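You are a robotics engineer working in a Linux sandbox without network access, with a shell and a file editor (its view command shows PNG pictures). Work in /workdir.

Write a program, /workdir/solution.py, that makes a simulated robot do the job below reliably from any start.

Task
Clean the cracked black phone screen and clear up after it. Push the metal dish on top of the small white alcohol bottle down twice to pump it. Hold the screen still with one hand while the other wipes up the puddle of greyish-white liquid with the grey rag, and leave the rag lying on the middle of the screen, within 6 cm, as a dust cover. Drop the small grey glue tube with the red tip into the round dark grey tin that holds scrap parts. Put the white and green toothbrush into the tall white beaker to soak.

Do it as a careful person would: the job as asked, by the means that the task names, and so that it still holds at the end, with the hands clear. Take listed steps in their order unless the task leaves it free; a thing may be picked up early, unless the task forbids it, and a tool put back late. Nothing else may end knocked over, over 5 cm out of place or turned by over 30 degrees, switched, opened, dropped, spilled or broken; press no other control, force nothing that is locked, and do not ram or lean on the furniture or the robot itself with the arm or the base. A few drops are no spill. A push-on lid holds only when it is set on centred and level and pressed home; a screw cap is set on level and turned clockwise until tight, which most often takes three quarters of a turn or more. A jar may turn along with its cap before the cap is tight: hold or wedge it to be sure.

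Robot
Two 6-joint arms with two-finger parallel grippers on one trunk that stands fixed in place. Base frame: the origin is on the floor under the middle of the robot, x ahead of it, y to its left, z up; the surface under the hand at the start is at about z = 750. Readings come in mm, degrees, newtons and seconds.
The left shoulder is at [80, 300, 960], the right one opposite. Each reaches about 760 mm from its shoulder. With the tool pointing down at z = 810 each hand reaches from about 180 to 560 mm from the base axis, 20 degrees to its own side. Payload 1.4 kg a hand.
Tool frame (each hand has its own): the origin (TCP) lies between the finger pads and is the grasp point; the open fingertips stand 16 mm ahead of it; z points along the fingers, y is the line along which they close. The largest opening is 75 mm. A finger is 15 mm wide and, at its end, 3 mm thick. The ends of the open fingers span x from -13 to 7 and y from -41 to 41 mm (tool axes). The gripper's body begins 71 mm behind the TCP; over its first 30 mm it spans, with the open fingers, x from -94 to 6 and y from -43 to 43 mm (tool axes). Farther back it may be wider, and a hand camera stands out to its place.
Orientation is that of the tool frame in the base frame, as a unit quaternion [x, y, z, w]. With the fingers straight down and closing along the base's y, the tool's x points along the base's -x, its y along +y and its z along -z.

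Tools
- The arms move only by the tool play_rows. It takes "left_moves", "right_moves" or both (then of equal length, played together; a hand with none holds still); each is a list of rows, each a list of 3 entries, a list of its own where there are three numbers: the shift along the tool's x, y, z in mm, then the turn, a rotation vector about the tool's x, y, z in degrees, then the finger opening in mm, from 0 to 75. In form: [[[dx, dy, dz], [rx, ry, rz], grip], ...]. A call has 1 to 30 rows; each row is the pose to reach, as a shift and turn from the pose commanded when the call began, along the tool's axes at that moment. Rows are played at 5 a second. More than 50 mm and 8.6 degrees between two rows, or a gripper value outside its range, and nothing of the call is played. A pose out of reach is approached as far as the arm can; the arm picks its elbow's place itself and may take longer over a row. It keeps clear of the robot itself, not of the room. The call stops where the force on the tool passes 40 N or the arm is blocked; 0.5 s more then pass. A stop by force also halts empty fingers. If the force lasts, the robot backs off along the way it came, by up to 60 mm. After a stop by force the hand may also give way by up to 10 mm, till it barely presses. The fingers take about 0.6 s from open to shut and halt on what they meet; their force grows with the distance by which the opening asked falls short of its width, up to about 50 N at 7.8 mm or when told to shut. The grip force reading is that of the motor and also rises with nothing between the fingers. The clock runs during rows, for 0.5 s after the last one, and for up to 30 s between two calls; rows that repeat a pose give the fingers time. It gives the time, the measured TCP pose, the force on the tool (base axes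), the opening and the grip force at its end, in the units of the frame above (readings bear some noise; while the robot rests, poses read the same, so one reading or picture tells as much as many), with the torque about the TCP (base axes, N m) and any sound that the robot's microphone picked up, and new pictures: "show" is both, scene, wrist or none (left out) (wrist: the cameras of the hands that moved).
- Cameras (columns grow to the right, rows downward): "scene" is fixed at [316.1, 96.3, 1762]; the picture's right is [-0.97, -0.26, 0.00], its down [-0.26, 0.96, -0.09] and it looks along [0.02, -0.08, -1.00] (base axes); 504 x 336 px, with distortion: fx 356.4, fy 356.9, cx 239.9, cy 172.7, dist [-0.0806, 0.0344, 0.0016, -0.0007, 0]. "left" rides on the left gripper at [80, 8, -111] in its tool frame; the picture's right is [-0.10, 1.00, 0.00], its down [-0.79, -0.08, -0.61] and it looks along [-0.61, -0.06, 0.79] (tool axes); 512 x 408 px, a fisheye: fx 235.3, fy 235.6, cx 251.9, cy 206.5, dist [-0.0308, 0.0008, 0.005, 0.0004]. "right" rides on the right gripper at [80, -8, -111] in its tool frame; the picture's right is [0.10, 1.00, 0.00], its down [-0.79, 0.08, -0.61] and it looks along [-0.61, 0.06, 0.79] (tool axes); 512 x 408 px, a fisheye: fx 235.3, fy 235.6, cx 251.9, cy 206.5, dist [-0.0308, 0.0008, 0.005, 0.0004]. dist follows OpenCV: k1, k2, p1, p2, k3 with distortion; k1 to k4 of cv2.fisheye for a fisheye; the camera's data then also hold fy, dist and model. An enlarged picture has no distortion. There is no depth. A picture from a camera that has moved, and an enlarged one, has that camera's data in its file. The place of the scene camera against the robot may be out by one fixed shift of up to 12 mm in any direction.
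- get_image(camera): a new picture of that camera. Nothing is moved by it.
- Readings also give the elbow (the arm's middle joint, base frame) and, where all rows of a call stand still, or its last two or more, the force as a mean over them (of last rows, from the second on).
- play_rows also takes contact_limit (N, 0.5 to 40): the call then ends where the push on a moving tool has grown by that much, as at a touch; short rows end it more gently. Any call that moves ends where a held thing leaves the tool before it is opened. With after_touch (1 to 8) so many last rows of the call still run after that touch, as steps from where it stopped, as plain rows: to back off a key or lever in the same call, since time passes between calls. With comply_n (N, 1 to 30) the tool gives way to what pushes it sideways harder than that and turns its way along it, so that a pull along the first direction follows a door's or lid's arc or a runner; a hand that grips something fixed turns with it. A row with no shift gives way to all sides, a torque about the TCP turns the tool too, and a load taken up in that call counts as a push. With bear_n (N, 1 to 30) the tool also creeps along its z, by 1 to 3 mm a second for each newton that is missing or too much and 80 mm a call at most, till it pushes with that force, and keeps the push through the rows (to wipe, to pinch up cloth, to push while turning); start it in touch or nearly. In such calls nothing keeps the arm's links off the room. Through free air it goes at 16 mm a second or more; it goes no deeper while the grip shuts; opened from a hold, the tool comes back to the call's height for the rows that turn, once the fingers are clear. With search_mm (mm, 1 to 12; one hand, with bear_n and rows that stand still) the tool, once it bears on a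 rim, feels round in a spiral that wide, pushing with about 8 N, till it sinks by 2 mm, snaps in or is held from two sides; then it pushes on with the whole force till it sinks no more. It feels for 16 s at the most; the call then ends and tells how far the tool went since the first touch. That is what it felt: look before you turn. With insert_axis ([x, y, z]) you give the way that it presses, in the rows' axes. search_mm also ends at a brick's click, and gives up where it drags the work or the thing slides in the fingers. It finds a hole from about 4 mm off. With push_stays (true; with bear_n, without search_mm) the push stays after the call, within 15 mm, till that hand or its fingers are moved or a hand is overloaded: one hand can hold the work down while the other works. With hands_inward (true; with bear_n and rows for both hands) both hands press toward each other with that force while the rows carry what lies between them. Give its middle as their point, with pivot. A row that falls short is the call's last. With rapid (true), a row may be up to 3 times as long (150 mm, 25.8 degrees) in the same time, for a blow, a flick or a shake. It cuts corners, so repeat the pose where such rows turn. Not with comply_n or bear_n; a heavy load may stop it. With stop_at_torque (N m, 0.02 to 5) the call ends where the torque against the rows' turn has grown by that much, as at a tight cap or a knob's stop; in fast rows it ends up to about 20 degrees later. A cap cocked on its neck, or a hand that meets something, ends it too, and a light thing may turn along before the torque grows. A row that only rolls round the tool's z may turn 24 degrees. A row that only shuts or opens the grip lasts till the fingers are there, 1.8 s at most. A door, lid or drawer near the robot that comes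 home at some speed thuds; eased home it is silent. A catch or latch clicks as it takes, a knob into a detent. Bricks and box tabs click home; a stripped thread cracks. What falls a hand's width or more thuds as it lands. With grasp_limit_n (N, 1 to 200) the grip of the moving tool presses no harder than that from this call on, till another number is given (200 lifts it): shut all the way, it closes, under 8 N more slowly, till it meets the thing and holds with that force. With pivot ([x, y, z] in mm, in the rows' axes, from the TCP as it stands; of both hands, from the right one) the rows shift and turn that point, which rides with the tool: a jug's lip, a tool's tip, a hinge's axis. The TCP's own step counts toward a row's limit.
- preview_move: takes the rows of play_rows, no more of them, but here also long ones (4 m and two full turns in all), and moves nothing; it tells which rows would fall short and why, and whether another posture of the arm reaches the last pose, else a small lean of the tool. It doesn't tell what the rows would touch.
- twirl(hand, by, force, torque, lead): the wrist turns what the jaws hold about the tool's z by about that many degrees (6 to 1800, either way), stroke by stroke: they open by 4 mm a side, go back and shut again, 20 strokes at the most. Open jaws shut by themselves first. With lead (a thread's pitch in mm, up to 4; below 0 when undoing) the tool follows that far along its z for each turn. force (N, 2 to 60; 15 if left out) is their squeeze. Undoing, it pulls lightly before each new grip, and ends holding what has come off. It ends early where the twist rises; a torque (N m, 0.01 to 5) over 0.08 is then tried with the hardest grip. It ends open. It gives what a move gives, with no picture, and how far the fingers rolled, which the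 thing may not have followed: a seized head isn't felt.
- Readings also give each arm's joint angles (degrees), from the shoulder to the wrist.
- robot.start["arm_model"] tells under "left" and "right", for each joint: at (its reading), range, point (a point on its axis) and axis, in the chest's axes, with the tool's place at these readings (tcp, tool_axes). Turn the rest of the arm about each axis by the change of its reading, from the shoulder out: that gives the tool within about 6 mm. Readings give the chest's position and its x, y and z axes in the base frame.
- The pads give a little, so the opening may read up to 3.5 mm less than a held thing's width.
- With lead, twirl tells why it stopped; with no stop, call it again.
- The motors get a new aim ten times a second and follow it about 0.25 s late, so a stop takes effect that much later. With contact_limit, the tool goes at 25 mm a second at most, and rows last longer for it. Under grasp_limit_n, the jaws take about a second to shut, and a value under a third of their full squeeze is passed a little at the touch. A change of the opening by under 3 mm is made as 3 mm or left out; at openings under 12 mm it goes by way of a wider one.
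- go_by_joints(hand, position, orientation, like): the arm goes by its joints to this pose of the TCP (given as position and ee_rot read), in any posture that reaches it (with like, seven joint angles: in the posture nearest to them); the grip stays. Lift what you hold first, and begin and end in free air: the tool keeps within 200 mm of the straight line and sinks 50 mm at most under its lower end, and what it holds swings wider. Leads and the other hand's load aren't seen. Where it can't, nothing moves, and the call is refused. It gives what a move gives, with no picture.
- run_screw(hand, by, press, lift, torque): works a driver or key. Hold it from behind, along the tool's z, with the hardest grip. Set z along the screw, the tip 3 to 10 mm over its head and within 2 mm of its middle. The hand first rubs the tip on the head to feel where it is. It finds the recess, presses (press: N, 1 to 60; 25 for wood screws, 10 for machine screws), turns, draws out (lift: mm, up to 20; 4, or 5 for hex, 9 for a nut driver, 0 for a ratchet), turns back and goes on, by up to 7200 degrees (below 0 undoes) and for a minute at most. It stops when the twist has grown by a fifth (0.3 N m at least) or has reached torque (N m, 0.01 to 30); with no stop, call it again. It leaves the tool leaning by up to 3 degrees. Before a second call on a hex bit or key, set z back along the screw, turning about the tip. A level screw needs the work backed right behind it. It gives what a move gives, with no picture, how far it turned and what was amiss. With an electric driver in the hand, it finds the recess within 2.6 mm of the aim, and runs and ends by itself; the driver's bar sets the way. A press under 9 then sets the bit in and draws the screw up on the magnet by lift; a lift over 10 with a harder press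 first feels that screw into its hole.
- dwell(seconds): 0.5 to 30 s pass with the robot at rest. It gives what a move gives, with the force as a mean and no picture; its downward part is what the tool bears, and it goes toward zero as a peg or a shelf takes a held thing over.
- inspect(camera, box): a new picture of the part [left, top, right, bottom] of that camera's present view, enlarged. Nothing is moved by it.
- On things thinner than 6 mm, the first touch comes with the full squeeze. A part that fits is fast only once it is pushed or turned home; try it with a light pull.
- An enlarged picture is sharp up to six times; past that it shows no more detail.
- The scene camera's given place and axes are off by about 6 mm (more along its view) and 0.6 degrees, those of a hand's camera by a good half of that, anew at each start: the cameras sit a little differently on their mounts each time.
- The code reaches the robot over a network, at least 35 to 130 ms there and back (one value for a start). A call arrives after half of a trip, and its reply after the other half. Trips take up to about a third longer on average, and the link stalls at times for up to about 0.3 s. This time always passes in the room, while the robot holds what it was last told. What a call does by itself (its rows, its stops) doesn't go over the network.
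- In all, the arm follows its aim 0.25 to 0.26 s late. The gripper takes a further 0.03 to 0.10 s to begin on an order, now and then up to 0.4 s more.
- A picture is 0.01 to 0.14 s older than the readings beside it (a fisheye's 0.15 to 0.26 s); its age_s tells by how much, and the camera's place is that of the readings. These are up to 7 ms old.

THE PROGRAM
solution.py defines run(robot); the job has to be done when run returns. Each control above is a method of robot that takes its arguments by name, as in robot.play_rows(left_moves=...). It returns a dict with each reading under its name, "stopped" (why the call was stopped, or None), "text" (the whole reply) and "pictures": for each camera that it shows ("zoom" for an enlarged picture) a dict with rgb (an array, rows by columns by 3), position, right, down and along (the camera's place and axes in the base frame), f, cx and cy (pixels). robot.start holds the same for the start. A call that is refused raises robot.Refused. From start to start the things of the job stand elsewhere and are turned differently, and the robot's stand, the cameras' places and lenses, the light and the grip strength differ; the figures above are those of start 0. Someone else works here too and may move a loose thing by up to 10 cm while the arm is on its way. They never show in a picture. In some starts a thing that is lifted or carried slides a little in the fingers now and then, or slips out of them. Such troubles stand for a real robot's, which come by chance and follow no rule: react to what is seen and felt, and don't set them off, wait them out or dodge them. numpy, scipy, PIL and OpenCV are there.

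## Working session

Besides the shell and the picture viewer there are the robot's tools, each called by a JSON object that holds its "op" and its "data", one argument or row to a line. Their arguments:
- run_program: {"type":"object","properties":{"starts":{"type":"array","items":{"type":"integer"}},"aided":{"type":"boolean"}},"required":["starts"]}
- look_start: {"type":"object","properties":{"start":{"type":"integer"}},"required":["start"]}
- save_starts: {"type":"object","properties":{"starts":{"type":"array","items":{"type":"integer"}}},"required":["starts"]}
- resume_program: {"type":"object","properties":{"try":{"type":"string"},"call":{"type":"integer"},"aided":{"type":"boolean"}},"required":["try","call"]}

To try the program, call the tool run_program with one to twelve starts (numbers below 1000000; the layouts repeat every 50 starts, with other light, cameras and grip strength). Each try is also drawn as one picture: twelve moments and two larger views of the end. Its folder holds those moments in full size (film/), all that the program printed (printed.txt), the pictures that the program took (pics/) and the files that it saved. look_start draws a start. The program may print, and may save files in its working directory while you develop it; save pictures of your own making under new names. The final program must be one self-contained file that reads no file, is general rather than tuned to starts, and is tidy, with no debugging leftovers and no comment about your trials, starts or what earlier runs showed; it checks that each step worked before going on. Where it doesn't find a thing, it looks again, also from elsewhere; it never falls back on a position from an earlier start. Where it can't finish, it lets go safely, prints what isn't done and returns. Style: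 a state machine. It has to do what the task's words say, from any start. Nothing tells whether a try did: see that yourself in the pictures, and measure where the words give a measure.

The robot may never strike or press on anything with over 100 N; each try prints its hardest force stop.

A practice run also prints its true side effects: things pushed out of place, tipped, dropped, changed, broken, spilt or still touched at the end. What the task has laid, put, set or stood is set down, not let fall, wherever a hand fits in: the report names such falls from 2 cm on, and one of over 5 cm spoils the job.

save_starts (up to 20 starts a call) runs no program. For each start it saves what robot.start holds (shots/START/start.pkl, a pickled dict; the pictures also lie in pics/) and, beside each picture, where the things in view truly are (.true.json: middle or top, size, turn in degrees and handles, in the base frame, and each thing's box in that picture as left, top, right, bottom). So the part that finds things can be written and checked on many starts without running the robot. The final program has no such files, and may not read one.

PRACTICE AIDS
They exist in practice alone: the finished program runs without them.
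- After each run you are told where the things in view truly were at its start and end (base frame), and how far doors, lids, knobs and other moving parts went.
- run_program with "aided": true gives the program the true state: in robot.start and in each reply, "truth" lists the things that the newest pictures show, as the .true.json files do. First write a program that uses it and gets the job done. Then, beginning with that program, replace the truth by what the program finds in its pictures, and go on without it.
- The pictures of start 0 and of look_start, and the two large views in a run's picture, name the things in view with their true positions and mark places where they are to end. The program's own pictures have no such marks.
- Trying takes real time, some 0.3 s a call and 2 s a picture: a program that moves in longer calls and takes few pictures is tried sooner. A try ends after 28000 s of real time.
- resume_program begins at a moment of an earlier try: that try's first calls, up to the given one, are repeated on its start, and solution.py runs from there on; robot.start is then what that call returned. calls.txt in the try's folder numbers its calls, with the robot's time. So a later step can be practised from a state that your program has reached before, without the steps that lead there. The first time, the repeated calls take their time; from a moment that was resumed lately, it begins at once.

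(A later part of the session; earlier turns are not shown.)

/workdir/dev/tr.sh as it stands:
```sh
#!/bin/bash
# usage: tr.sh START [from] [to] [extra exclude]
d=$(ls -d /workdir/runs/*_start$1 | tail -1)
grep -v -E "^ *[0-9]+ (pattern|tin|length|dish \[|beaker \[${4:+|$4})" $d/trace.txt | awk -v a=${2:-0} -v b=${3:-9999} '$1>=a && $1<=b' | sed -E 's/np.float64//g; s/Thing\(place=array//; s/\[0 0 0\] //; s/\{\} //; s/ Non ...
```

```bash
cd /workdir/dev; ./tr.sh 0 0 999 'learn|play'
```

```text
 1 STATE survey
 1 travel left [300. 325. 1080.] levels 1 gap 106.12
 2 travel right [300. -325. 1080.] levels 1 gap 104.95
 10 spot screen ([356.3, -92.3, 755.]), yaw=(87.5)
 10 spot screen ([355.7, -89.3, 755.]), yaw=(87.4)
 10 spot beaker ([573., 20., 866.]), yaw=0.0
 10 spot dish ([683.6, 25.2, 845.]), yaw=0.0
 10 spot tin ([406., 183., 785.]), yaw=0.0
 10 spot tube ([362.3, 106. , 754.]), yaw=(176.1)
 10 spot brush ([467.4, -225.5, 762.]), yaw=(46.1)
 10 spot rag ([341.1, -202. , 768.]), yaw=(-175.2), size=((55.7), (43.6)))
 10 STATE pump
 10 best 7.68 (array([0., 0., 0.]), 0.0, array([15.6, 65.9, 51.3, 14.8, 70.4, 69.4]))
 10 travel left [674.7 33.7 923.3] levels 1 gap 27.66
 12 spot dish ([683.6, 24.4, 845.]), yaw=0.0
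 12 spot beaker ([572., 20., 866.]), yaw=0.0
 14 spot dish ([682. , 24.4, 845.]), yaw=0.0
 14 spot beaker ([571., 20., 866.]), yaw=0.0
 16 depth 11.00 2.59
 20 depth 11.04 3.56
 22 STATE hold_screen
 22 best 0.00 (array([62., 0., 0.]), 0, array([36.6, 42.6, 102.1, 16.4, 66.9, 35.5]))
 22 travel left [358.7 -19.9 839.1] levels 4 gap 33.65
 26 spot screen ([356. , -88.3, 755.]), yaw=(87.2)
 28 spot screen ([355.5, -87.4, 755.]), yaw=(87.1)
 31 STATE take_rag
 31 best 14.98 (array([0., 0., 0.]), 62, array([18.1, 28.3, 119.6, 31. , 90. , 13.9]))
 31 travel right [341.1 -202. 852.] levels 1 gap 51.00
 33 spot rag ([345.3, -199.2, 768.]), yaw=(-173.6), size=((59.7), (43.8)))
 35 spot rag ([345.5, -199.5, 768.]), yaw=(-173.9), size=((61.4), (43.1)))
 39 STATE wipe
 62 wet left 0
 62 STATE lay_rag
 67 spot rag ([357.5, -95.3, 768.]), yaw=(-163.9), size=((62.6), (39.8)))
 67 travel right [300. -325. 1080.] levels 1 gap 38.66
 70 STATE take_tube
 70 best 20.60 (array([-8., -0., -0.]), 22, array([30.6, 40.3, 101.2, 36.2, 90. , 24.9]))
 70 travel left [370.3 105.5 841.] levels 1 gap 27.30
 72 spot tube ([363.1, 106.6, 754.]), yaw=(175.9)
 72 spot tin ([407., 183., 785.]), yaw=0.0
 74 spot tube ([363. , 106.5, 754.]), yaw=(175.3)
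 74 spot tin ([406., 183., 785.]), yaw=0.0
 78 STATE drop_tube
 78 best 30.00 (array([7.7, -2.9, -3.4]), 18, array([19.6, 39.6, 97.3, 40. , 89.9, -1.9]))
 78 travel left [413.6 180.2 858.6] levels 2 gap 32.36
 81 spot tin ([407., 184., 785.]), yaw=0.0
 83 spot tin ([406., 184., 785.]), yaw=0.0
 87 travel left [300. 325. 1080.] levels 2 gap 49.66
 91 red 32.64
 91 STATE take_brush
 98 spot brush ([467.7, -225.3, 762.]), yaw=(46.2)
 98 STATE grip_brush
 98 best -inf None
 98 best 4.80 (array([0., 0., 0.]), 32, array([14.3, 47.8, 85.8, 44.7, 89.7, -31.6]))
 98 travel right [467.7 -225.3 846.5] levels 1 gap 67.49
100 spot brush ([467.9, -227.3, 762.]), yaw=(45.0)
102 spot brush ([468. , -227.1, 762.]), yaw=(44.8)
107 STATE turn_brush
107 best 6.00 (array([-34., -0., -0.]), 36, array([28.5, 34. , 119.8, 36.3, 106.3, -53.5]))
107 lay at ([340. , -291.1, 762.]), yaw=264 10.35 1886
107 travel right [340. -291.1 816.5] levels 1 gap 33.17
114 STATE grip_brush
114 best 6.00 (array([-34., -0., -0.]), 36, array([28.5, 34.2, 119.7, 36.5, 106.3, -53.6]))
114 travel right [344.1 -251.8 846.6] levels 1 gap 37.20
117 spot brush ([337.5, -293.7, 762.]), yaw=(264.1)
119 spot brush ([337.9, -293.4, 762.]), yaw=(263.9)
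123 STATE soak_brush
123 best 8.92 (array([12.5, 9.7, 57.5]), 32, array([33.3, 41.6, 89.8, -8.9, 91.1, 1.4]))
123 travel right [572.3 22.7 1002.7] levels 6 gap 25.70
126 spot beaker ([572., 21., 866.]), yaw=0.0
128 spot beaker ([573., 21., 866.]), yaw=0.0
137 travel right [300. -325. 1080.] levels 2 gap 46.04
141 green 316.80
141 STATE review
```

View /workdir/runs/011_start0/film.png

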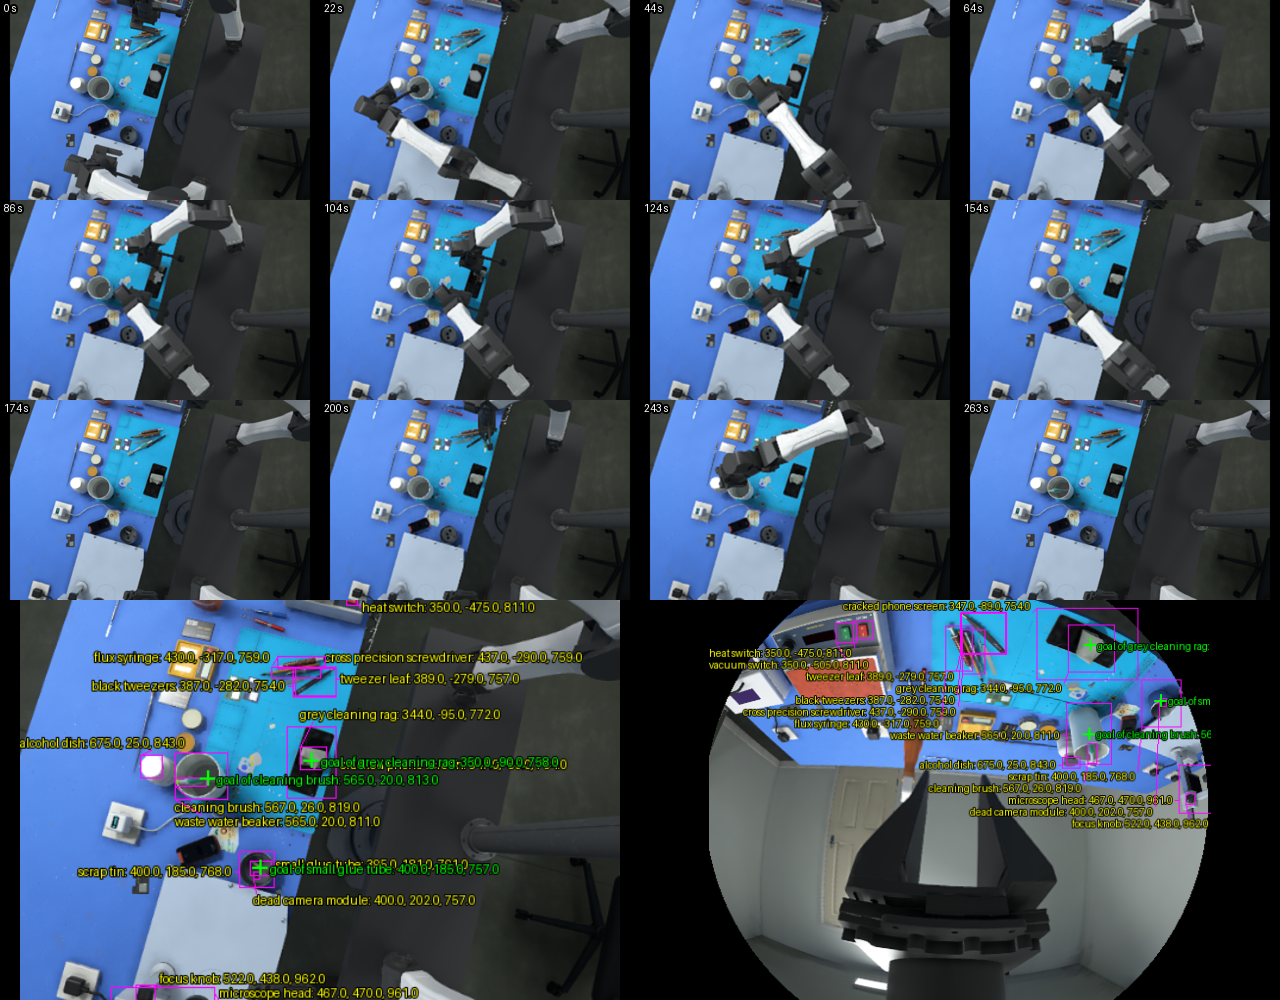

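```bash
cd /workdir/dev; ./tr.sh 0 100 140 'spot|best|travel' | sed 's/play //' | sed -E 's/ sd \[[^]]*\]//'
```

```text
100 learn right [467. -226.8 846.3] -> [0.8 -2.1 -0. 0.2 -0.3 -0.3] [0.6 0.5 0.4 0.2 0.2 0.1]
101 right 6 tips [468.4 -227.4 785.4] miss [0.5 -0.1 -0.] F [0.4 -1.1 1.9] w 32.60 t182.90
102 learn right [468.3 -227.4 801.4] -> [-0.6 -0.2 -0.6 0. 0.1 0.1] [0.4 0.4 0.4 0.2 0.2 0.1]
103 right 5 tips [467.2 -227.6 769.6] miss [-0.7 -0.5 -2.] F [-3.2 -0.3 1.1] w 32.60 t185.30
104 right 3 tips [466.6 -226.9 770.8] miss [-1.3 0.2 -0.8] F [-1.8 -0.5 0.] w 32.60 t186.50
105 right 7 tips [467.7 -227.9 754.1] miss [-0.2 -0.7 -1.4] F [-1. 0.6 1.5] w 32.60 t188.50
106 right 6 {'grasp_limit_n': 30} tips [467.6 -227.9 753.7] miss [-0.1 -0.1 -0.4] F [0.8 0.4 2.3] w 12.90 t191.00
107 right 9 tips [467. -228.7 796.3] miss [-0.5 -0.7 -2.5] F [-4.6 -1.3 -1.9] w 12.90 t193.40
107 STATE turn_brush
107 lay at ([340. , -291.1, 762.]), yaw=264 10.35 1886
108 right 30 tips [358.6 -280.4 800.5] miss [0.5 1.5 0.5] F [5.4 1. -1.7] w 12.90 t200.20
109 right 10 tips [341. -292.4 800.5] miss [0.8 -1.3 0.1] F [3.3 -0.5 -2.] w 12.90 t202.80
110 learn right [340.8 -292.4 816.5] -> [0.9 -0.7 0.9 0.3 -0.4 -0.] [0.8 0.8 1.1 0.3 0.3 0.2]
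111 right 7 tips [338.8 -291.4 769.] miss [-1.2 -0.3 -1.5] F [-1.9 0.5 2.3] w 12.90 t205.20
112 right 6 tips [337. -290.9 754.1] miss [-2.9 0.2 -1.4] F [-0.9 -0.7 2.2] w 12.90 t207.00
113 right 4 tips [342.9 -291.7 754.5] miss [5.6 -0.8 0.5] F [-0.4 -0.4 1.1] w 31.80 t208.50
114 right 6 tips [343.1 -291.8 800.5] miss [0.3 -0.1 1.1] F [-0.5 -0.5 -2.5] w 31.80 t210.30
114 STATE grip_brush
115 right 30 tips [340.1 -268.7 820.9] miss [-1.1 1.3 -0.5] F [-4. -1.7 0.4] w 35.90 t217.00
116 right 20 tips [340.7 -258.2 832.] miss [-2.7 -0.9 0.4] F [2.8 0.9 -1.7] w 35.90 t221.50
117 learn right [341.4 -252.8 847.] -> [0.1 0.8 -0.1 0.2 -0.2 0.1] [0.6 0.7 0.8 0.2 0.2 0.1]
118 right 6 tips [339.1 -260.5 786.] miss [-1.8 -0.7 -0.6] F [-2.3 0.2 2.6] w 35.90 t224.00
119 learn right [339.7 -255.1 801.1] -> [-0.2 1.6 -0. 0.1 -0.1 0.2] [0.5 0.6 0.8 0.2 0.2 0.2]
120 right 5 tips [340. -260.3 771.5] miss [-1.4 -0.6 -1.1] F [-0.9 0.3 1.1] w 35.90 t226.10
121 right 6 tips [338.2 -261.2 757.] miss [-3.2 -1.6 0.4] F [-1.2 -0.1 3.4] w 35.90 t227.90
122 right 6 {'grasp_limit_n': 30} tips [338.4 -261.5 757.] miss [0.2 -0.3 0.] F [0.2 1.8 2.6] w 18.50 t230.30
123 right 9 tips [338.9 -262.4 801.5] miss [0.5 -0.9 -0.5] F [-2.3 0.3 -1.9] w 18.50 t232.60
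123 STATE soak_brush
124 right 8 tips [338.8 -263.6 926.7] miss [-0. -1.1 0.2] F [-0.2 0.6 -2.5] w 18.50 t235.00
125 right 27 tips [584.5 29. 992.2] miss [1. -0.6 -1.5] F [-2. -1.5 -0.2] w 18.50 t241.00
126 learn right [573.3 22.1 1001.2] -> [-0.9 -1.3 -1.5 -0.3 0.2 -0.1] [1.8 1.7 1.5 0.2 0.3 0.2]
127 right 3 tips [584.5 30.8 980.9] miss [0.2 0.1 -2.8] F [0.2 -0.9 1.2] w 18.50 t242.80
128 learn right [573.4 23.8 989.9] -> [0.4 -0.4 0.8 0.1 -0.1 -0.1] [1.7 1.8 1.5 0.2 0.3 0.2]
129 right 11 tips [585.2 31.5 914.2] miss [-0.3 0.9 -4.5] F [0.5 0.3 1.1] w 18.50 t246.10
130 learn right [574. 24.6 923.2] -> None None
131 right 9 tips [585.7 29.7 869.5] miss [0.3 -1. -4.3] F [-0.1 0.3 1.3] w 18.50 t249.00
132 right 5 tips [584.8 33.1 857.4] miss [-0.7 2.3 -1.3] F [0.4 0.6 2.2] w 18.50 t250.50
133 learn right [573.6 25.9 866.3] -> None None
134 right 4 tips [584.2 32.3 853.9] miss [-0.5 -0.7 -3.5] F [-0.6 0.3 1.1] w 32.60 t252.40
135 learn right [573.1 25.2 862.9] -> None None
136 right 10 tips [563.8 19.8 894.7] miss [0.5 0.9 -6.1] F [3.8 2.4 -0.8] w 32.60 t255.40
137 learn right [552.6 12.7 903.7] -> [-0.2 -1.1 -1.8 -0.1 0.2 -0.1] [1.3 1.6 1.1 0.3 0.3 0.3]
138 right 4 tips [562.5 17.7 916.9] miss [-1. -1.1 -1.] F [0. -0.3 -1.] w 32.60 t257.40
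139 right 23 tips [308.3 -325.3 1072.4] miss [-1.1 -0.4 5.5] F [-0.4 0.2 -3.] w 32.60 t262.60
```

```bash
cd /workdir; wc -l src/*.py; cat src/p1_head.py src/p2_cams.py
```

```text
   95 src/p1_head.py
  288 src/p2_cams.py
  234 src/p3_find.py
  277 src/p4_arm.py
  546 src/p5_job.py
 1440 total
"""Cleans the cracked phone screen and clears up after it.

The scene camera gives a chart of the bench. Each hand camera is calibrated on its own fingers and
matched against that chart, which tells where the fingers truly are. Every thing is found again from
close by before it is touched, and every step is checked before the state machine (Job) goes on.
Lengths are in mm, angles in degrees, forces in N.
"""
import itertools
from dataclasses import dataclass

import cv2
import numpy as np
from scipy import ndimage
from scipy.optimize import least_squares, minimize
from scipy.spatial.transform import Rotation

TABLE_Z, MAT_Z, SCREEN_Z = 750.0, 753.0, 755.0
BENCH = np.array([[170.0, -450.0], [860.0, 450.0]])
WORK_AREA = np.array([[230.0, -380.0], [800.0, 380.0]])
SCREEN_HALF = np.array([80.0, 37.0])
TIN_RADIUS, TIN_HEIGHT = 39.5, 35.0
BEAKER_RADIUS, BEAKER_TOP, BEAKER_FLOOR = 47.0, 866.0, 760.0
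DISH_RADIUS, DISH_TOP, DISH_STROKE, BOTTLE_RADIUS = 24.0, 845.0, 7.0, 34.0
BRUSH_HALF, BRUSH_Z = 67.5, 762.0
FINGER_TIP = 16.0
JOINT_FRICTION = np.array([0.2, 0.7, 0.5, 0.4, 0.3, 0.35])  # by how much a joint trails its command
JOINT_STIFFNESS = np.array([80.0, 80.0, 80.0, 10.0, 10.0, 10.0])  # N m per radian
UP, NOTHING = np.array([0.0, 0.0, 1.0]), np.zeros((0, 3))


class Trouble(Exception):
    """A step did not work out; the text says how."""


# ---------------------------------------------------------------------------------------- geometry

def turn(vector):
    return Rotation.from_rotvec(vector, degrees=True).as_matrix()


def turn_of(matrix):
    return Rotation.from_matrix(matrix).as_rotvec(degrees=True)


def heading(yaw):
    return np.array([np.cos(np.radians(yaw)), np.sin(np.radians(yaw)), 0.0])


def yaw_of(vector):
    return np.degrees(np.arctan2(vector[1], vector[0]))


def at_height(point, z):
    return np.array([point[0], point[1], z], float)


def apart(a, b):
    """Distance between points as seen from above."""
    return np.linalg.norm(np.asarray(a)[..., :2] - np.asarray(b)[..., :2], axis=-1)


def attitude(yaw, tilt=0.0, lean=0.0, roll=0.0):
    """Tool axes: fingers down and the camera behind them as seen along yaw; tilt swings the fingers
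    forward, lean swings them to the left, roll turns the hand about them."""
    swing = turn(yaw * UP) @ turn([0, -tilt, 0]) @ turn([lean, 0, 0])
    return swing @ np.diag([-1.0, 1.0, -1.0]) @ turn(roll * UP)


def circle(centre, radius, count=36):
    return np.asarray(centre) + radius * np.array([heading(a) for a in np.arange(count) * 360 / count])


@dataclass
class Thing:
    """Where a thing was seen; yaw is the way its length (or its tip) points."""
    place: np.ndarray
    yaw: float = 0.0
    size: tuple = (0.0, 0.0)

    def point(self, along, across=0.0):
        return self.place + along * heading(self.yaw) + across * heading(self.yaw + 90)

    def corners(self, half_length, half_width, heights):
        return np.array([at_height(self.point(a * half_length, b * half_width), z)
                         for a in (-1, 1) for b in (-1, 1) for z in heights])

    def local(self, points):
        return (np.asarray(points) - self.place) @ np.array([heading(self.yaw), heading(self.yaw + 90)]).T

    def stays(self, before, in_yaw=False):
        """Whether it is where it was seen before, as far as two sightings agree."""
        turned = heading(self.yaw) @ heading(before.yaw) < np.cos(np.radians(15))
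        return apart(self.place, before.place) < 14 and not (in_yaw and turned)


# ----------------------------------------------------------------------------------------- cameras

class View:
    """A picture together with the camera that took it."""

    def __init__(self, picture):
        self.rgb = np.ascontiguousarray(picture["rgb"])
        self.position = np.array(picture["position"], float)
        axes = np.array([picture["right"], picture["down"], picture["along"]], float).T
        self.axes = Rotation.from_matrix(axes).as_matrix()
        self.focal = np.array([picture["f"], picture.get("fy", picture["f"])], float)
        self.centre = np.array([picture["cx"], picture["cy"]], float)
        self.model, self.dist = picture.get("model"), picture.get("dist")
        self.usable = np.ones(self.rgb.shape[:2], np.uint8)

    def through_lens(self, x, y, z):
        k = self.dist
        if self.model == "fisheye":
            r = np.hypot(x, y) + 1e-9
            angle = np.arctan2(r, z)
            s = angle * angle
            gain = angle * (1 + s * (k[0] + s * (k[1] + s * (k[2] + s * k[3])))) / r
            return x * gain, y * gain
        u, v = x / np.maximum(z, 1e-3), y / np.maximum(z, 1e-3)
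        if self.model is None:
            return u, v
        s = np.minimum(u * u + v * v, 2.0)
        gain = 1 + s * (k[0] + s * (k[1] + s * k[4]))
        return (u * gain + 2 * k[2] * u * v + k[3] * (s + 2 * u * u),
                v * gain + 2 * k[3] * u * v + k[2] * (s + 2 * v * v))

    def project(self, points):
        x, y, z = np.moveaxis((np.asarray(points, float) - self.position) @ self.axes, -1, 0)
        return np.clip(np.stack(self.through_lens(x, y, z), -1) * self.focal + self.centre, -3000, 3000)

    def onto(self, points, z):
        """Where the lines of sight through these points meet the level z."""
        ray = np.asarray(points, float) - self.position
        return self.position + ray * ((z - self.position[2]) / np.minimum(ray[..., 2], -1e-3))[..., None]

    def sample(self, points):
        """Colours at a grid of points, and which of the points are in sight."""
        pixels = self.project(points).astype(np.float32)
        rgb = cv2.remap(self.rgb, pixels, None, cv2.INTER_LINEAR, borderMode=cv2.BORDER_REPLICATE)
        return rgb, cv2.remap(self.usable, pixels, None, cv2.INTER_NEAREST) > 0

    def hide(self, corners, border=0):
        """Marks whatever lies behind the convex body with these corners as out of sight."""
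        hull = cv2.convexHull(self.project(corners).astype(np.int32))
        cv2.fillConvexPoly(self.usable, hull, 0)
        cv2.polylines(self.usable, [hull], True, 0, 2 * border + 1)


def ramp(value, low, high):
    return np.clip((value - low) / (high - low), 0, 1)


class Colours:
    """How much each pixel belongs to the colours that matter on this bench (0 to 1)."""

    def __init__(self, rgb, seen):
        hue, colour, light = np.moveaxis(cv2.cvtColor(rgb.astype(np.float32) / 255, cv2.COLOR_RGB2HSV), -1, 0)
        bluish = ramp(hue, 180, 188) * ramp(hue, 240, 232) * ramp(colour, 0.33, 0.48)
        lit = light[seen & (bluish > 0.9) & (light > 0.2)]
        self.light = light = light / (np.percentile(lit, 70) if lit.size > 50 else 0.8)
        self.ground = bluish * ramp(light, 0.2, 0.32)
        self.mat = self.ground * ramp(hue, 210, 205)
        self.dark = ramp(light, 0.42, 0.26)
        self.pale = ramp(colour, 0.42, 0.28) * ramp(light, 0.22, 0.36)
        self.green = ramp(hue, 125, 140) * ramp(hue, 184, 174) * ramp(colour, 0.22, 0.36) * ramp(light, 0.2, 0.35)
        self.red = ramp(np.abs((hue + 172) % 360 - 180), 34, 20) * ramp(colour, 0.3, 0.5) * ramp(light, 0.25, 0.45)
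        self.other = 1 - self.ground
        self.brush = np.maximum(ramp(colour, 0.55, 0.38) * ramp(light, 0.35, 0.55), self.green)


class Plan:
    """The views laid on a level plane and seen from straight above: rows run along x, columns along y."""

    def __init__(self, views, area, z, step, hidden=()):
        self.eye, self.area, self.z, self.step = views[0], np.asarray(area, float), z, step
        x, y = np.meshgrid(np.arange(*self.area[:, 0], step), np.arange(*self.area[:, 1], step), indexing="ij")
        self.points = np.stack([x, y, np.full_like(x, z)], -1)
        self.rgb = np.zeros(x.shape + (3,), np.uint8)
        self.seen = np.zeros(x.shape, bool)
        for view in views:
            rgb, seen = view.sample(self.points)
            self.rgb[seen] = rgb[seen]
            self.seen |= seen
        sight = self.eye.position - self.points
        self.seen &= sight[..., 2] > 0.3 * np.linalg.norm(sight, axis=-1)
        for corners in hidden:
            self.seen &= ~self.behind(corners)
        self.colours = Colours(self.rgb, self.seen)

    def place(self, cells):
        cells = np.asarray(cells, float)
        return np.concatenate([self.area[0] + cells * self.step, np.full(cells.shape[:-1] + (1,), self.z)], -1)

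    def cell(self, points):
        """Row and column at which these points show, whatever their height."""
        return (self.eye.onto(points, self.z)[..., :2] - self.area[0]) / self.step

    def read(self, image, points):
        return ndimage.map_coordinates(image, np.moveaxis(self.cell(points), -1, 0), order=1, output=float)

    def share(self, image, points):
        """Mean of the image over those of the points that are in sight."""
        seen = self.read(self.seen.astype(np.uint8), points)
        return np.sum(self.read(image, points) * seen) / max(seen.sum(), 1.0)

    def behind(self, corners):
        """The cells that a convex body with these corners covers."""
        mask = np.zeros(self.seen.shape, np.uint8)
        cells = np.clip(self.cell(corners), -1e4, 1e4)
        return cv2.fillConvexPoly(mask, cv2.convexHull(cells[:, ::-1].astype(np.int32)), 1) > 0

    def texture(self, blur=1.0):
        """Log colours, which a change of exposure or colour cast only shifts."""
        return cv2.GaussianBlur(np.log(self.rgb.astype(np.float32) + 25), (0, 0), blur)


class Chart(Plan):
    """A plan of the whole bench with flat landmarks that a hand camera can find again."""

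    def __init__(self, views, step, half, spacing, tall):
        super().__init__(views, BENCH, MAT_Z, step, tall)
        self.half, self.image = half, self.texture()
        patch = (2 * half + 1, 2 * half + 1)
        ground, mat = cv2.blur(self.colours.ground, patch), cv2.blur(self.colours.mat, patch)
        corner = sum(cv2.cornerMinEigenVal(self.image[..., c], half, 3) for c in range(3))
        corner *= cv2.erode(self.seen.astype(np.uint8), np.ones(patch, np.uint8), borderValue=0) * (ground > 0.15)
        self.landmarks = []
        for i, j in itertools.product(*(range(0, size - spacing, spacing) for size in corner.shape)):
            a, b = np.unravel_index(np.argmax(corner[i:i + spacing, j:j + spacing]), (spacing, spacing))
            cell = i + a, j + b
            if corner[cell] > 4e-5:
                level = (MAT_Z if mat[cell] > 0.4 * ground[cell] else TABLE_Z) + 0.5
                self.landmarks.append((*cell, self.eye.onto(self.place(cell), level)))

    def match(self, view, reach):
        """The landmarks found in the view: their places, their lines of sight in the camera's axes,
        and a weight for each that counts little along an edge or at a glancing angle."""
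        plan = Plan([view], self.area, self.z, self.step)
        image, half = plan.texture(), self.half
        whole = cv2.erode(plan.seen.astype(np.uint8), np.ones((2 * half + 1,) * 2, np.uint8), borderValue=0) > 0
        found = []
        for i, j, place in self.landmarks:
            top, left = max(i - half - reach, 0), max(j - half - reach, 0)
            window = image[top:i + half + reach + 1, left:j + half + reach + 1]
            allowed = whole[top + half:top + window.shape[0] - half, left + half:left + window.shape[1] - half]
            if allowed.mean() < 0.4:
                continue
            patch = self.image[i - half:i + half + 1, j - half:j + half + 1]
            score = cv2.matchTemplate(window, patch, cv2.TM_CCOEFF_NORMED)
            a, b = np.unravel_index(np.argmax(np.where(allowed, score, -1)), score.shape)
            peak = peak_shape(score, a, b) if score[a, b] > 0.6 else None
            if peak is not None:
                sight = plan.place(np.array([top + half + a, left + half + b]) + peak[0]) - view.position
                trust = np.clip(-200 * sight[2] / (sight @ sight), 0.15, 1)
                found.append((place, sight @ view.axes, peak[1] * trust))
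        return [np.array(column) for column in zip(*found)] if len(found) >= 10 else None


def peak_shape(score, a, b):
    """The offset of a peak from its cell and its sharpness by direction, or None if it is no true peak."""
    if not (0 < a < score.shape[0] - 1 and 0 < b < score.shape[1] - 1):
        return None
    s = score[a - 1:a + 2, b - 1:b + 2].astype(float)
    cross = (s[0, 2] + s[2, 0] - s[0, 0] - s[2, 2]) / 4
    curve = np.array([[2 * s[1, 1] - s[0, 1] - s[2, 1], cross], [cross, 2 * s[1, 1] - s[1, 0] - s[1, 2]]])
    strength, ways = np.linalg.eigh(curve)
    if strength[0] <= 1e-4:
        return None
    offset = np.linalg.solve(curve, [(s[2, 1] - s[0, 1]) / 2, (s[1, 2] - s[1, 0]) / 2])
    return (offset, ways * np.sqrt(strength / strength[1]) @ ways.T) if np.abs(offset).max() < 1.5 else None


def register(charts, view, pivot, expected):
    """Shifts and turns the view about the pivot till it agrees with the charts.

    expected is the covariance of that change. Gives the change and its remaining covariance, or None."""
    position, axes = view.position, view.axes
    prior, change = np.linalg.inv(expected), np.zeros(6)

    def posed(change):
        return pivot + change[:3] + turn(change[3:]) @ (position - pivot), turn(change[3:]) @ axes

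    def misses(change):
        eye, looking = posed(change)
        rays = sights @ looking.T
        hits = eye + rays * ((places[:, 2] - eye[2]) / np.minimum(rays[:, 2], -1))[:, None]
        return np.einsum("nij,nj->ni", weights, (hits - places)[:, :2])

    stages = [(charts[0], 20, (10, 5, 3)), (charts[0], 6, (3, 1.5)), (charts[1], 5, (1.2, 0.7))]
    for chart, reach, tolerances in stages[0 if np.trace(expected[:3, :3]) > 40 else 1:]:
        matches = chart.match(view, reach)
        if matches is None:
            break
        places, sights, weights = matches
        for tolerance in np.repeat(tolerances, 5):
            miss = misses(change)
            keep = (0.5 / tolerance / (1 + np.sum(miss ** 2, 1) / tolerance ** 2))[:, None]
            slope = np.stack([((misses(change + d) - miss) * keep).ravel() * 10 for d in np.eye(6) / 10], 1)
            normal = slope.T @ slope + prior
            change = change - np.linalg.solve(normal, slope.T @ (miss * keep).ravel() + prior @ change)
        view.position, view.axes = posed(change)
    else:
        agreeing = np.linalg.norm(misses(change), axis=1) < 1.0
        if agreeing.sum() >= 30 and agreeing.mean() > 0.45 and change @ prior @ change < 60:
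            return change, np.linalg.inv(normal)
    view.position, view.axes = position, axes
    return None


# ------------------------------------------------------------------------------------ the hand's shape

def finger_corners(opening, side):
    """Corners of one wedge-shaped finger in the tool frame."""
    corners = [(7, 0, 16), (7, 3, 16), (-8, 0, 16), (-8, 3, 16), (7, 27, -57), (7, 27, -72), (7, 0, -72),
               (-70, 0, -55), (-70, 27, -57)]
    return np.array([(x, side * (y + opening / 2), z) for x, y, z in corners], float)


def box_points(xs, ys, zs):
    return np.array(list(itertools.product(xs, ys, zs)), float)


def hand_points(opening):
    """Points spread over the fingers, body, wrist and camera, in the tool frame."""
    points = []
    for z in (16, 5, -10, -25, -40, -55, -70):
        back, thick = np.interp(-z, [-16, 39, 55], [-8, -57, -94]), np.interp(-z, [-16, 10, 55], [3, 7, 27])
        points.append(box_points(np.linspace(back, 7, 5), np.outer([-1, 1], [opening / 2, opening / 2 + thick]).ravel(), [z]))
    points.append(box_points(np.linspace(-94, 6, 5), np.linspace(-45, 45, 5), [-71, -100]))
    points += [circle([-44, 0, z], 33, 12) for z in (-125, -155, -185)]
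    points += [box_points([10, 30, 50], [-14, 14], [-113]), box_points([70, 87, 104], [-21, 0, 21], [-101, -118, -135])]
    return np.concatenate(points)


def finger_edges(opening):
    """Points on the fingers' outline in the tool frame, with the outline's direction and its outward side."""
    z = np.array([14, 11, 7, 3, -1, -5, -10, -15, -20, -25, -30, -35, -40.0])
    outer = np.stack([0 * z + 6.5, np.interp(-z, [-14, -11, 10, 15, 40], [2.6, 3.2, 6.9, 8.55, 18.95]), z], 1)
    z = np.array([12, 8, 4, 0, -5, -10, -15, -20, -25, -30.0])
    inner = np.stack([-8 - 0.89 * (FINGER_TIP - z), np.interp(-z, [-4, 30], [0.76, 2.65]), z], 1)
    points = np.r_[outer, inner, [[5.8, 1.5, FINGER_TIP]]] + [0, opening / 2, 0]
    along = np.r_[np.gradient(outer, axis=0), np.gradient(inner, axis=0), [[0, 1, 0]]]
    outward = np.array([[0, 1, 0]] * len(outer) + [[0, -1, 0]] * len(inner) + [[1, 0, 0]])
    return [np.r_[part, part * [1, -1, 1]] for part in (points, along, outward)]


def fit_mount(picture, position, axes, opening):
    """The hand camera's true place and axes in the tool frame, from the outline of the open fingers,
    and the share of that outline which agrees."""
    view = View(picture)
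    given = (view.position - position) @ axes, axes.T @ view.axes
    light = cv2.GaussianBlur(view.rgb.max(2).astype(np.float32), (0, 0), 0.7)
    points, along, outward = finger_edges(opening)

    def pixels(change, points):
        view.position, view.axes = given[0] + change[:3], turn(change[3:]) @ given[1]
        return view.project(points)

    def brightness(at):
        return ndimage.map_coordinates(light, [at[..., 1], at[..., 0]], order=1)

    def misses(change):
        return np.r_[np.sum((pixels(change, points) - edge) * normal, 1) * clear / 0.3, change / spread]

    change, spread = np.zeros(6), np.repeat([3.5, 0.35], 3)
    shifts = np.mgrid[-22:23, -22:23].reshape(2, -1).T[:, None]
    contrast = (brightness(pixels(change, points + 1.5 * outward) + shifts)
                - brightness(pixels(change, points - 1.5 * outward) + shifts))
    best = shifts[np.argmax(np.clip(contrast, -60, 60).sum(1)), 0]
    change[:3] = -given[1][:, :2] @ best * np.linalg.norm(given[0]) / view.focal[0]
    for reach in (5, 4, 3, 2):
        at = pixels(change, points)
        normal = (pixels(change, points + 0.01 * along) - at)[:, ::-1] * [1, -1]
        normal *= np.sign(np.sum(normal * (pixels(change, points + 0.01 * outward) - at), 1))[:, None]
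        normal /= np.linalg.norm(normal, axis=1)[:, None]
        line = at[:, None] + np.arange(-reach, reach, 0.1)[:, None] * normal[:, None]
        rise = ndimage.gaussian_filter1d(brightness(line + normal[:, None]) - brightness(line - normal[:, None]), 4)
        edge, clear = line[np.arange(len(line)), rise.argmax(1)], rise.max(1) > 15
        change = least_squares(misses, change, loss="soft_l1").x
    agreeing = np.mean(clear & (np.abs(misses(change)[:-6]) < 1.5))
    return given[0] + change[:3], turn(change[3:]) @ given[1], agreeing
```

```bash
cd /workdir; cat src/p3_find.py
```

```text
# ---------------------------------------------------------------------------------- finding things

def strip(start, end, inner, outer, step=1.5):
    """Points along a thing's length, on both sides of its axis between two distances from it."""
    across = np.arange(inner, outer + 0.01, step)
    return box_points(np.arange(start, end + 0.01, step), np.r_[-across, across], [0])[:, :2]


def frame(inset):
    """Points round the screen's edge, that far inside it."""
    length, width = SCREEN_HALF - inset
    return np.r_[strip(-length + 6, length - 6, width, width, 3), strip(-width + 6, width - 6, length, length, 3)[:, ::-1]]


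# A pattern lists (points in the thing's own frame, the colour expected there, weight).
SCREEN_PATTERN = [(np.r_[frame(3), frame(7)], "dark", 0.5), (frame(2), "other", 1.5),
                  (np.r_[frame(-2), frame(-5)], "ground", 3), (strip(-60, 60, 4, 20, 8), "other", 0.7)]
TUBE_PATTERN = [(strip(19.5, 25.5, 0.75, 1.5), "red", 1.5), (strip(-26, 5, 0.75, 2.25), "other", 1.5),
                (strip(7, 16, 0.5, 0.5), "other", 0.3), (strip(-15, -5, 0.75, 2.25), "pale", 0.4),
                (strip(-27, 27, 6.5, 8), "ground", 1.5), (strip(-34, -31, 1, 3), "ground", 0.2)]
BRUSH_PATTERN = [(strip(-38, -12, 0.75, 3.75), "green", 1), (strip(-40, -10, 1, 6), "brush", 0.7),
                 (strip(-64, -46, 1, 3), "brush", 0.5), (strip(-8, 16, 1, 3), "brush", 0.7),
                 (strip(18, 40, 0.75, 1.5), "brush", 0.7), (strip(43, 65, 1, 4), "other", 0.7),
                 (strip(0, 40, 9, 10.5), "ground", 0.8), (strip(18, 36, 6, 7.5), "ground", 0.5),
                 (strip(44, 66, 10, 11.5), "ground", 0.3), (strip(72, 77, 1, 4), "ground", 0.3)]


def around(place, reach):
    return np.array([place[:2] - reach, place[:2] + reach])


def find_pattern(plan, pattern, starts, needed):
    """The best fit of a pattern among these rough places, or None if it scores under what is needed."""
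    seen = plan.seen.astype(np.float32)
    images = {name: cv2.GaussianBlur((2 * getattr(plan.colours, name) - 1) * seen, (0, 0), 0.8 / plan.step)
              for _, name, _ in pattern}
    total = sum(weight for _, _, weight in pattern)

    def score(poses, images=images):
        x, y, yaw = np.atleast_2d(poses).T[:, :, None]
        c, s = np.cos(np.radians(yaw)), np.sin(np.radians(yaw))
        result = 0
        for points, name, weight in pattern:
            u, v = points.T
            cells = [(x + c * u - s * v - plan.area[0, 0]) / plan.step, (y + s * u + c * v - plan.area[0, 1]) / plan.step]
            result = result + weight * ndimage.map_coordinates(images[name], cells, order=1).mean(1)
        return result / total

    if not len(starts):
        return None
    starts = np.asarray(starts, float)
    fits = [minimize(lambda pose: -score(pose)[0], start, method="Nelder-Mead",
                     options={"initial_simplex": start + np.r_[[[0, 0, 0]], 3 * np.eye(3)], "xatol": 0.1, "fatol": 1e-3})
            for start in starts[np.argsort(-score(starts))[:4]]]
    best = min(fits, key=lambda fit: fit.fun)
    in_sight = score(best.x, dict.fromkeys(images, seen))[0]
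    trace("pattern", -best.fun / max(in_sight, .01), in_sight)
    if in_sight < 0.6 or -best.fun < needed * in_sight:
        return None
    return Thing(at_height(best.x, plan.z), best.x[2])


def blobs(plan, mask, least, most):
    """The middles of the mask's patches whose area lies between these bounds."""
    _, _, stats, middles = cv2.connectedComponentsWithStats((mask & plan.seen).astype(np.uint8))
    areas = stats[1:, cv2.CC_STAT_AREA] * plan.step ** 2
    return plan.place(middles[1:][(areas > least) & (areas < most)][:, ::-1])


def thick_spots(plan, mask, least, most):
    """Places that lie deepest inside the mask, between these distances from its edge."""
    depth = cv2.distanceTransform((mask & plan.seen).astype(np.uint8), cv2.DIST_L2, 5) * plan.step
    ridge = (depth >= ndimage.maximum_filter(depth, 5)) & (depth > least) & (depth < most)
    return blobs(plan, ridge, 0, np.inf)


def find_screen(views, area, hidden=()):
    """The screen; its yaw points to its left end."""
    plan = Plan(views, area, SCREEN_Z, 1.0, hidden)
    solid = cv2.blur(plan.colours.other, (41, 41)) > 0.9
    rough = (solid & (cv2.blur(plan.colours.mat, (121, 121)) > 0.12) & (cv2.blur(plan.colours.dark, (81, 81)) > 0.12))
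    starts = [(x, y, yaw) for x, y, _ in plan.points[::7, ::7][rough[::7, ::7]] for yaw in range(0, 180, 10)]
    screen = find_pattern(plan, SCREEN_PATTERN, starts, 0.6)
    return screen and Thing(screen.place, screen.yaw % 180)


def screen_scale(views, screen):
    """How much too large the screen shows in these views, measured between the thin bright rims at its ends."""
    plan = Plan(views, around(screen.place, 110), SCREEN_Z, 0.4)
    offsets, length = np.arange(-5, 5, 0.1) + SCREEN_HALF[0], 0.0
    for side in (-1, 1):
        points = np.array([[screen.point(side * d, across) for d in offsets] for across in range(-28, 29, 2)])
        redness = np.median(plan.read(plan.rgb[..., 0], points), 0)
        length += offsets[np.argmin(ndimage.gaussian_filter1d(redness, 7, order=2, mode="nearest"))]
    trace("length", length)
    return np.clip(length / (2 * SCREEN_HALF[0] + 0.2), 0.97, 1.03)


def find_tube(views, area, hidden=()):
    plan = Plan(views, area, TABLE_Z + 4, 0.8, hidden)
    starts = [(*(tip - 22.5 * heading(yaw))[:2], yaw)
              for tip in blobs(plan, plan.colours.red > 0.5, 12, 220) for yaw in range(0, 360, 6)]
    return find_pattern(plan, TUBE_PATTERN, starts, 0.5)


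def find_brush(views, area, hidden=()):
    plan = Plan(views, area, BRUSH_Z, 1.0, hidden)
    bellies = [*blobs(plan, plan.colours.green > 0.5, 60, 900), *thick_spots(plan, plan.colours.brush > 0.5, 5, 13)]
    starts = [(*(belly + 26 * heading(yaw))[:2], yaw) for belly in bellies for yaw in range(0, 360, 4)]
    return find_pattern(plan, BRUSH_PATTERN, starts, 0.45)


def find_rims(plan, radius, least_in_sight=0.45):
    """Round edges of this radius in the plan's level, best first, each with the share of it that shows."""
    image = plan.texture(0.9 / plan.step)
    gx, gy = (cv2.Sobel(image, cv2.CV_32F, a, 1 - a) / 8 / plan.step for a in (0, 1))
    xx, xy, yy = ((a * b).sum(2) for a, b in ((gx, gx), (gx, gy), (gy, gy)))
    seen = cv2.erode(plan.seen.astype(np.float32), np.ones((5, 5)))
    gain = seen / (xx + yy + 0.03 ** 2)
    reach = int(radius / plan.step) + 5
    x, y = np.mgrid[-reach:reach + 1, -reach:reach + 1] * plan.step
    r = np.hypot(x, y) + 1e-6
    ring = np.exp(-0.5 * ((r - radius) / 1.1) ** 2)
    ring /= ring.sum()

    def summed(image, kernel):
        return cv2.filter2D(image, -1, kernel.astype(np.float32), borderType=cv2.BORDER_CONSTANT)

    votes = summed((xx - yy) * gain, ring * (x * x - y * y) / r ** 2) + summed(xy * gain, ring * 4 * x * y / r ** 2)
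    in_sight = summed(seen, ring)
    cells = np.argwhere((votes == ndimage.maximum_filter(votes, 9)) & (in_sight > least_in_sight) & (votes > 0.15))
    cells = sorted(map(tuple, cells), key=lambda cell: -votes[cell])[:12]
    return [(plan.place(cell), votes[cell] / in_sight[cell]) for cell in cells]


def disc(centre, inner, outer):
    return np.concatenate([circle(centre, radius) for radius in np.linspace(inner, outer, 4)])


def find_beaker(views, area, hidden=()):
    plan = Plan(views, area, BEAKER_TOP, 1.0, hidden)
    for centre, quality in find_rims(plan, BEAKER_RADIUS, 0.3):
        trace("beaker", centre, quality, plan.share(plan.colours.pale, circle(centre, BEAKER_RADIUS - 1)), plan.share(plan.colours.other, disc(centre, 10, 42)))
        if (quality > 0.5 and plan.share(plan.colours.pale, circle(centre, BEAKER_RADIUS - 1)) > 0.75
                and plan.share(plan.colours.other, disc(centre, 10, 42)) > 0.85):
            return Thing(centre)
    return None


def find_tin(views, area, hidden=()):
    plan = Plan(views, area, TABLE_Z + TIN_HEIGHT, 1.0, hidden)
    for centre, quality in find_rims(plan, TIN_RADIUS):
        inside = disc(centre, 8, 35)
        trace("tin", centre, quality, plan.share(plan.colours.other, inside), plan.share(plan.colours.light, inside), plan.share(plan.colours.ground, circle(centre, TIN_RADIUS + 5)))
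        if (quality > 0.4 and plan.share(plan.colours.other, inside) > 0.75
                and plan.share(plan.colours.light, inside) < 0.65
                and plan.share(plan.colours.ground, circle(centre, TIN_RADIUS + 5)) > 0.25):
            return Thing(centre)
    return None


def find_dish(views, area, hidden=()):
    plan = Plan(views, area, DISH_TOP, 0.8, hidden)
    for centre, quality in find_rims(plan, DISH_RADIUS):
        bottle = np.concatenate([disc(at_height(centre, z), 24, 30) for z in (765, 785, 805)])
        trace("dish", centre, quality, plan.share(plan.colours.brush, bottle), plan.share(plan.colours.pale, bottle), plan.share(plan.colours.other, disc(centre, 5, 20)))
        if (quality > 0.45 and plan.share(plan.colours.pale, bottle) > 0.6
                and plan.share(plan.colours.other, disc(centre, 5, 20)) > 0.85):
            return Thing(centre)
    return None


def find_rag(views, area, hidden=()):
    """The thickest grey patch that is no larger than the rag and lies on the mat or the screen."""
    plan = Plan(views, area, MAT_Z + 15, 1.0, hidden)
    grey = (cv2.GaussianBlur(plan.colours.pale, (0, 0), 1.0) > 0.5) & plan.seen
    grey = cv2.morphologyEx(grey.astype(np.uint8), cv2.MORPH_CLOSE, np.ones((3, 3), np.uint8))
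    grey = cv2.morphologyEx(grey, cv2.MORPH_OPEN, cv2.getStructuringElement(cv2.MORPH_ELLIPSE, (13, 13)))
    count, labels = cv2.connectedComponents(grey)
    best, thickest = None, 11.0
    for label in range(1, count):
        patch = (labels == label).astype(np.uint8)
        thickness = cv2.distanceTransform(patch, cv2.DIST_L2, 5).max()
        border = (cv2.dilate(patch, np.ones((25, 25), np.uint8)) > patch) & plan.seen
        on_mat = plan.colours.mat[border].sum() > 0.6 * plan.colours.ground[border].sum()
        if 900 < patch.sum() < 14000 and thickness > thickest and on_mat:
            points = plan.points[patch > 0]
            spread, ways = np.linalg.eigh(np.cov(points[:, :2].T))
            best, thickest = Thing(points.mean(0), yaw_of(ways[:, 1]), tuple(np.sqrt(12 * spread[::-1]))), thickness
    return best


def wet_spots(looks, screen):
    """The places on the screen, in its own frame, that show greyish-white in every look that reaches them.

    A lamp's glare lies elsewhere from each side, so it drops out."""
    wet, clean = False, False
    for views in looks:
        plan = Plan(views, around(screen.place, 100), SCREEN_Z, 1.0)
        inside = np.all(np.abs(screen.local(plan.points)) < SCREEN_HALF - 2.5, -1) & plan.seen
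        pale = (plan.colours.pale > 0.5) & (plan.colours.light > 0.36)
        wet, clean = wet | (inside & pale), clean | (inside & ~pale)
    wet = cv2.morphologyEx((wet & ~clean).astype(np.uint8), cv2.MORPH_OPEN, np.ones((3, 3), np.uint8)) > 0
    return screen.local(plan.points[wet])


def colour_within(views, vessel, radius, levels, colour):
    """The largest area of a colour that shows within a vessel's opening, taken at these levels."""
    areas = []
    for level in levels:
        plan = Plan(views, around(vessel.place, radius + 40), level, 0.8)
        within = plan.behind(circle(vessel.place, radius)) & plan.seen
        areas.append(np.sum(getattr(plan.colours, colour)[within] > 0.5) * plan.step ** 2)
    return max(areas)


class Room(Plan):
    """A plan of the bench that tells how far each place is from anything lying there but the brush."""

    def __init__(self, views, brush):
        super().__init__(views, BENCH, MAT_Z, 1.0)
        taken = (self.colours.ground < 0.5) & ~self.behind(brush.corners(BRUSH_HALF + 3, 11, [MAT_Z, MAT_Z + 15]))
        taken = cv2.morphologyEx(taken.astype(np.uint8), cv2.MORPH_OPEN, np.ones((3, 3), np.uint8))
        self.distance = cv2.distanceTransform((self.seen & (taken == 0)).astype(np.uint8), cv2.DIST_L2, 5)

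    def free(self, points):
        return ndimage.map_coordinates(self.distance, np.moveaxis(points[..., :2] - self.area[0], -1, 0), order=1)


FINDERS = {"screen": find_screen, "beaker": find_beaker, "dish": find_dish, "tin": find_tin, "tube": find_tube,
           "brush": find_brush, "rag": find_rag}
SIZES = {"screen": 90, "beaker": 60, "dish": 75, "tin": 50, "tube": 35, "brush": 75, "rag": 45}  # round their middles
```

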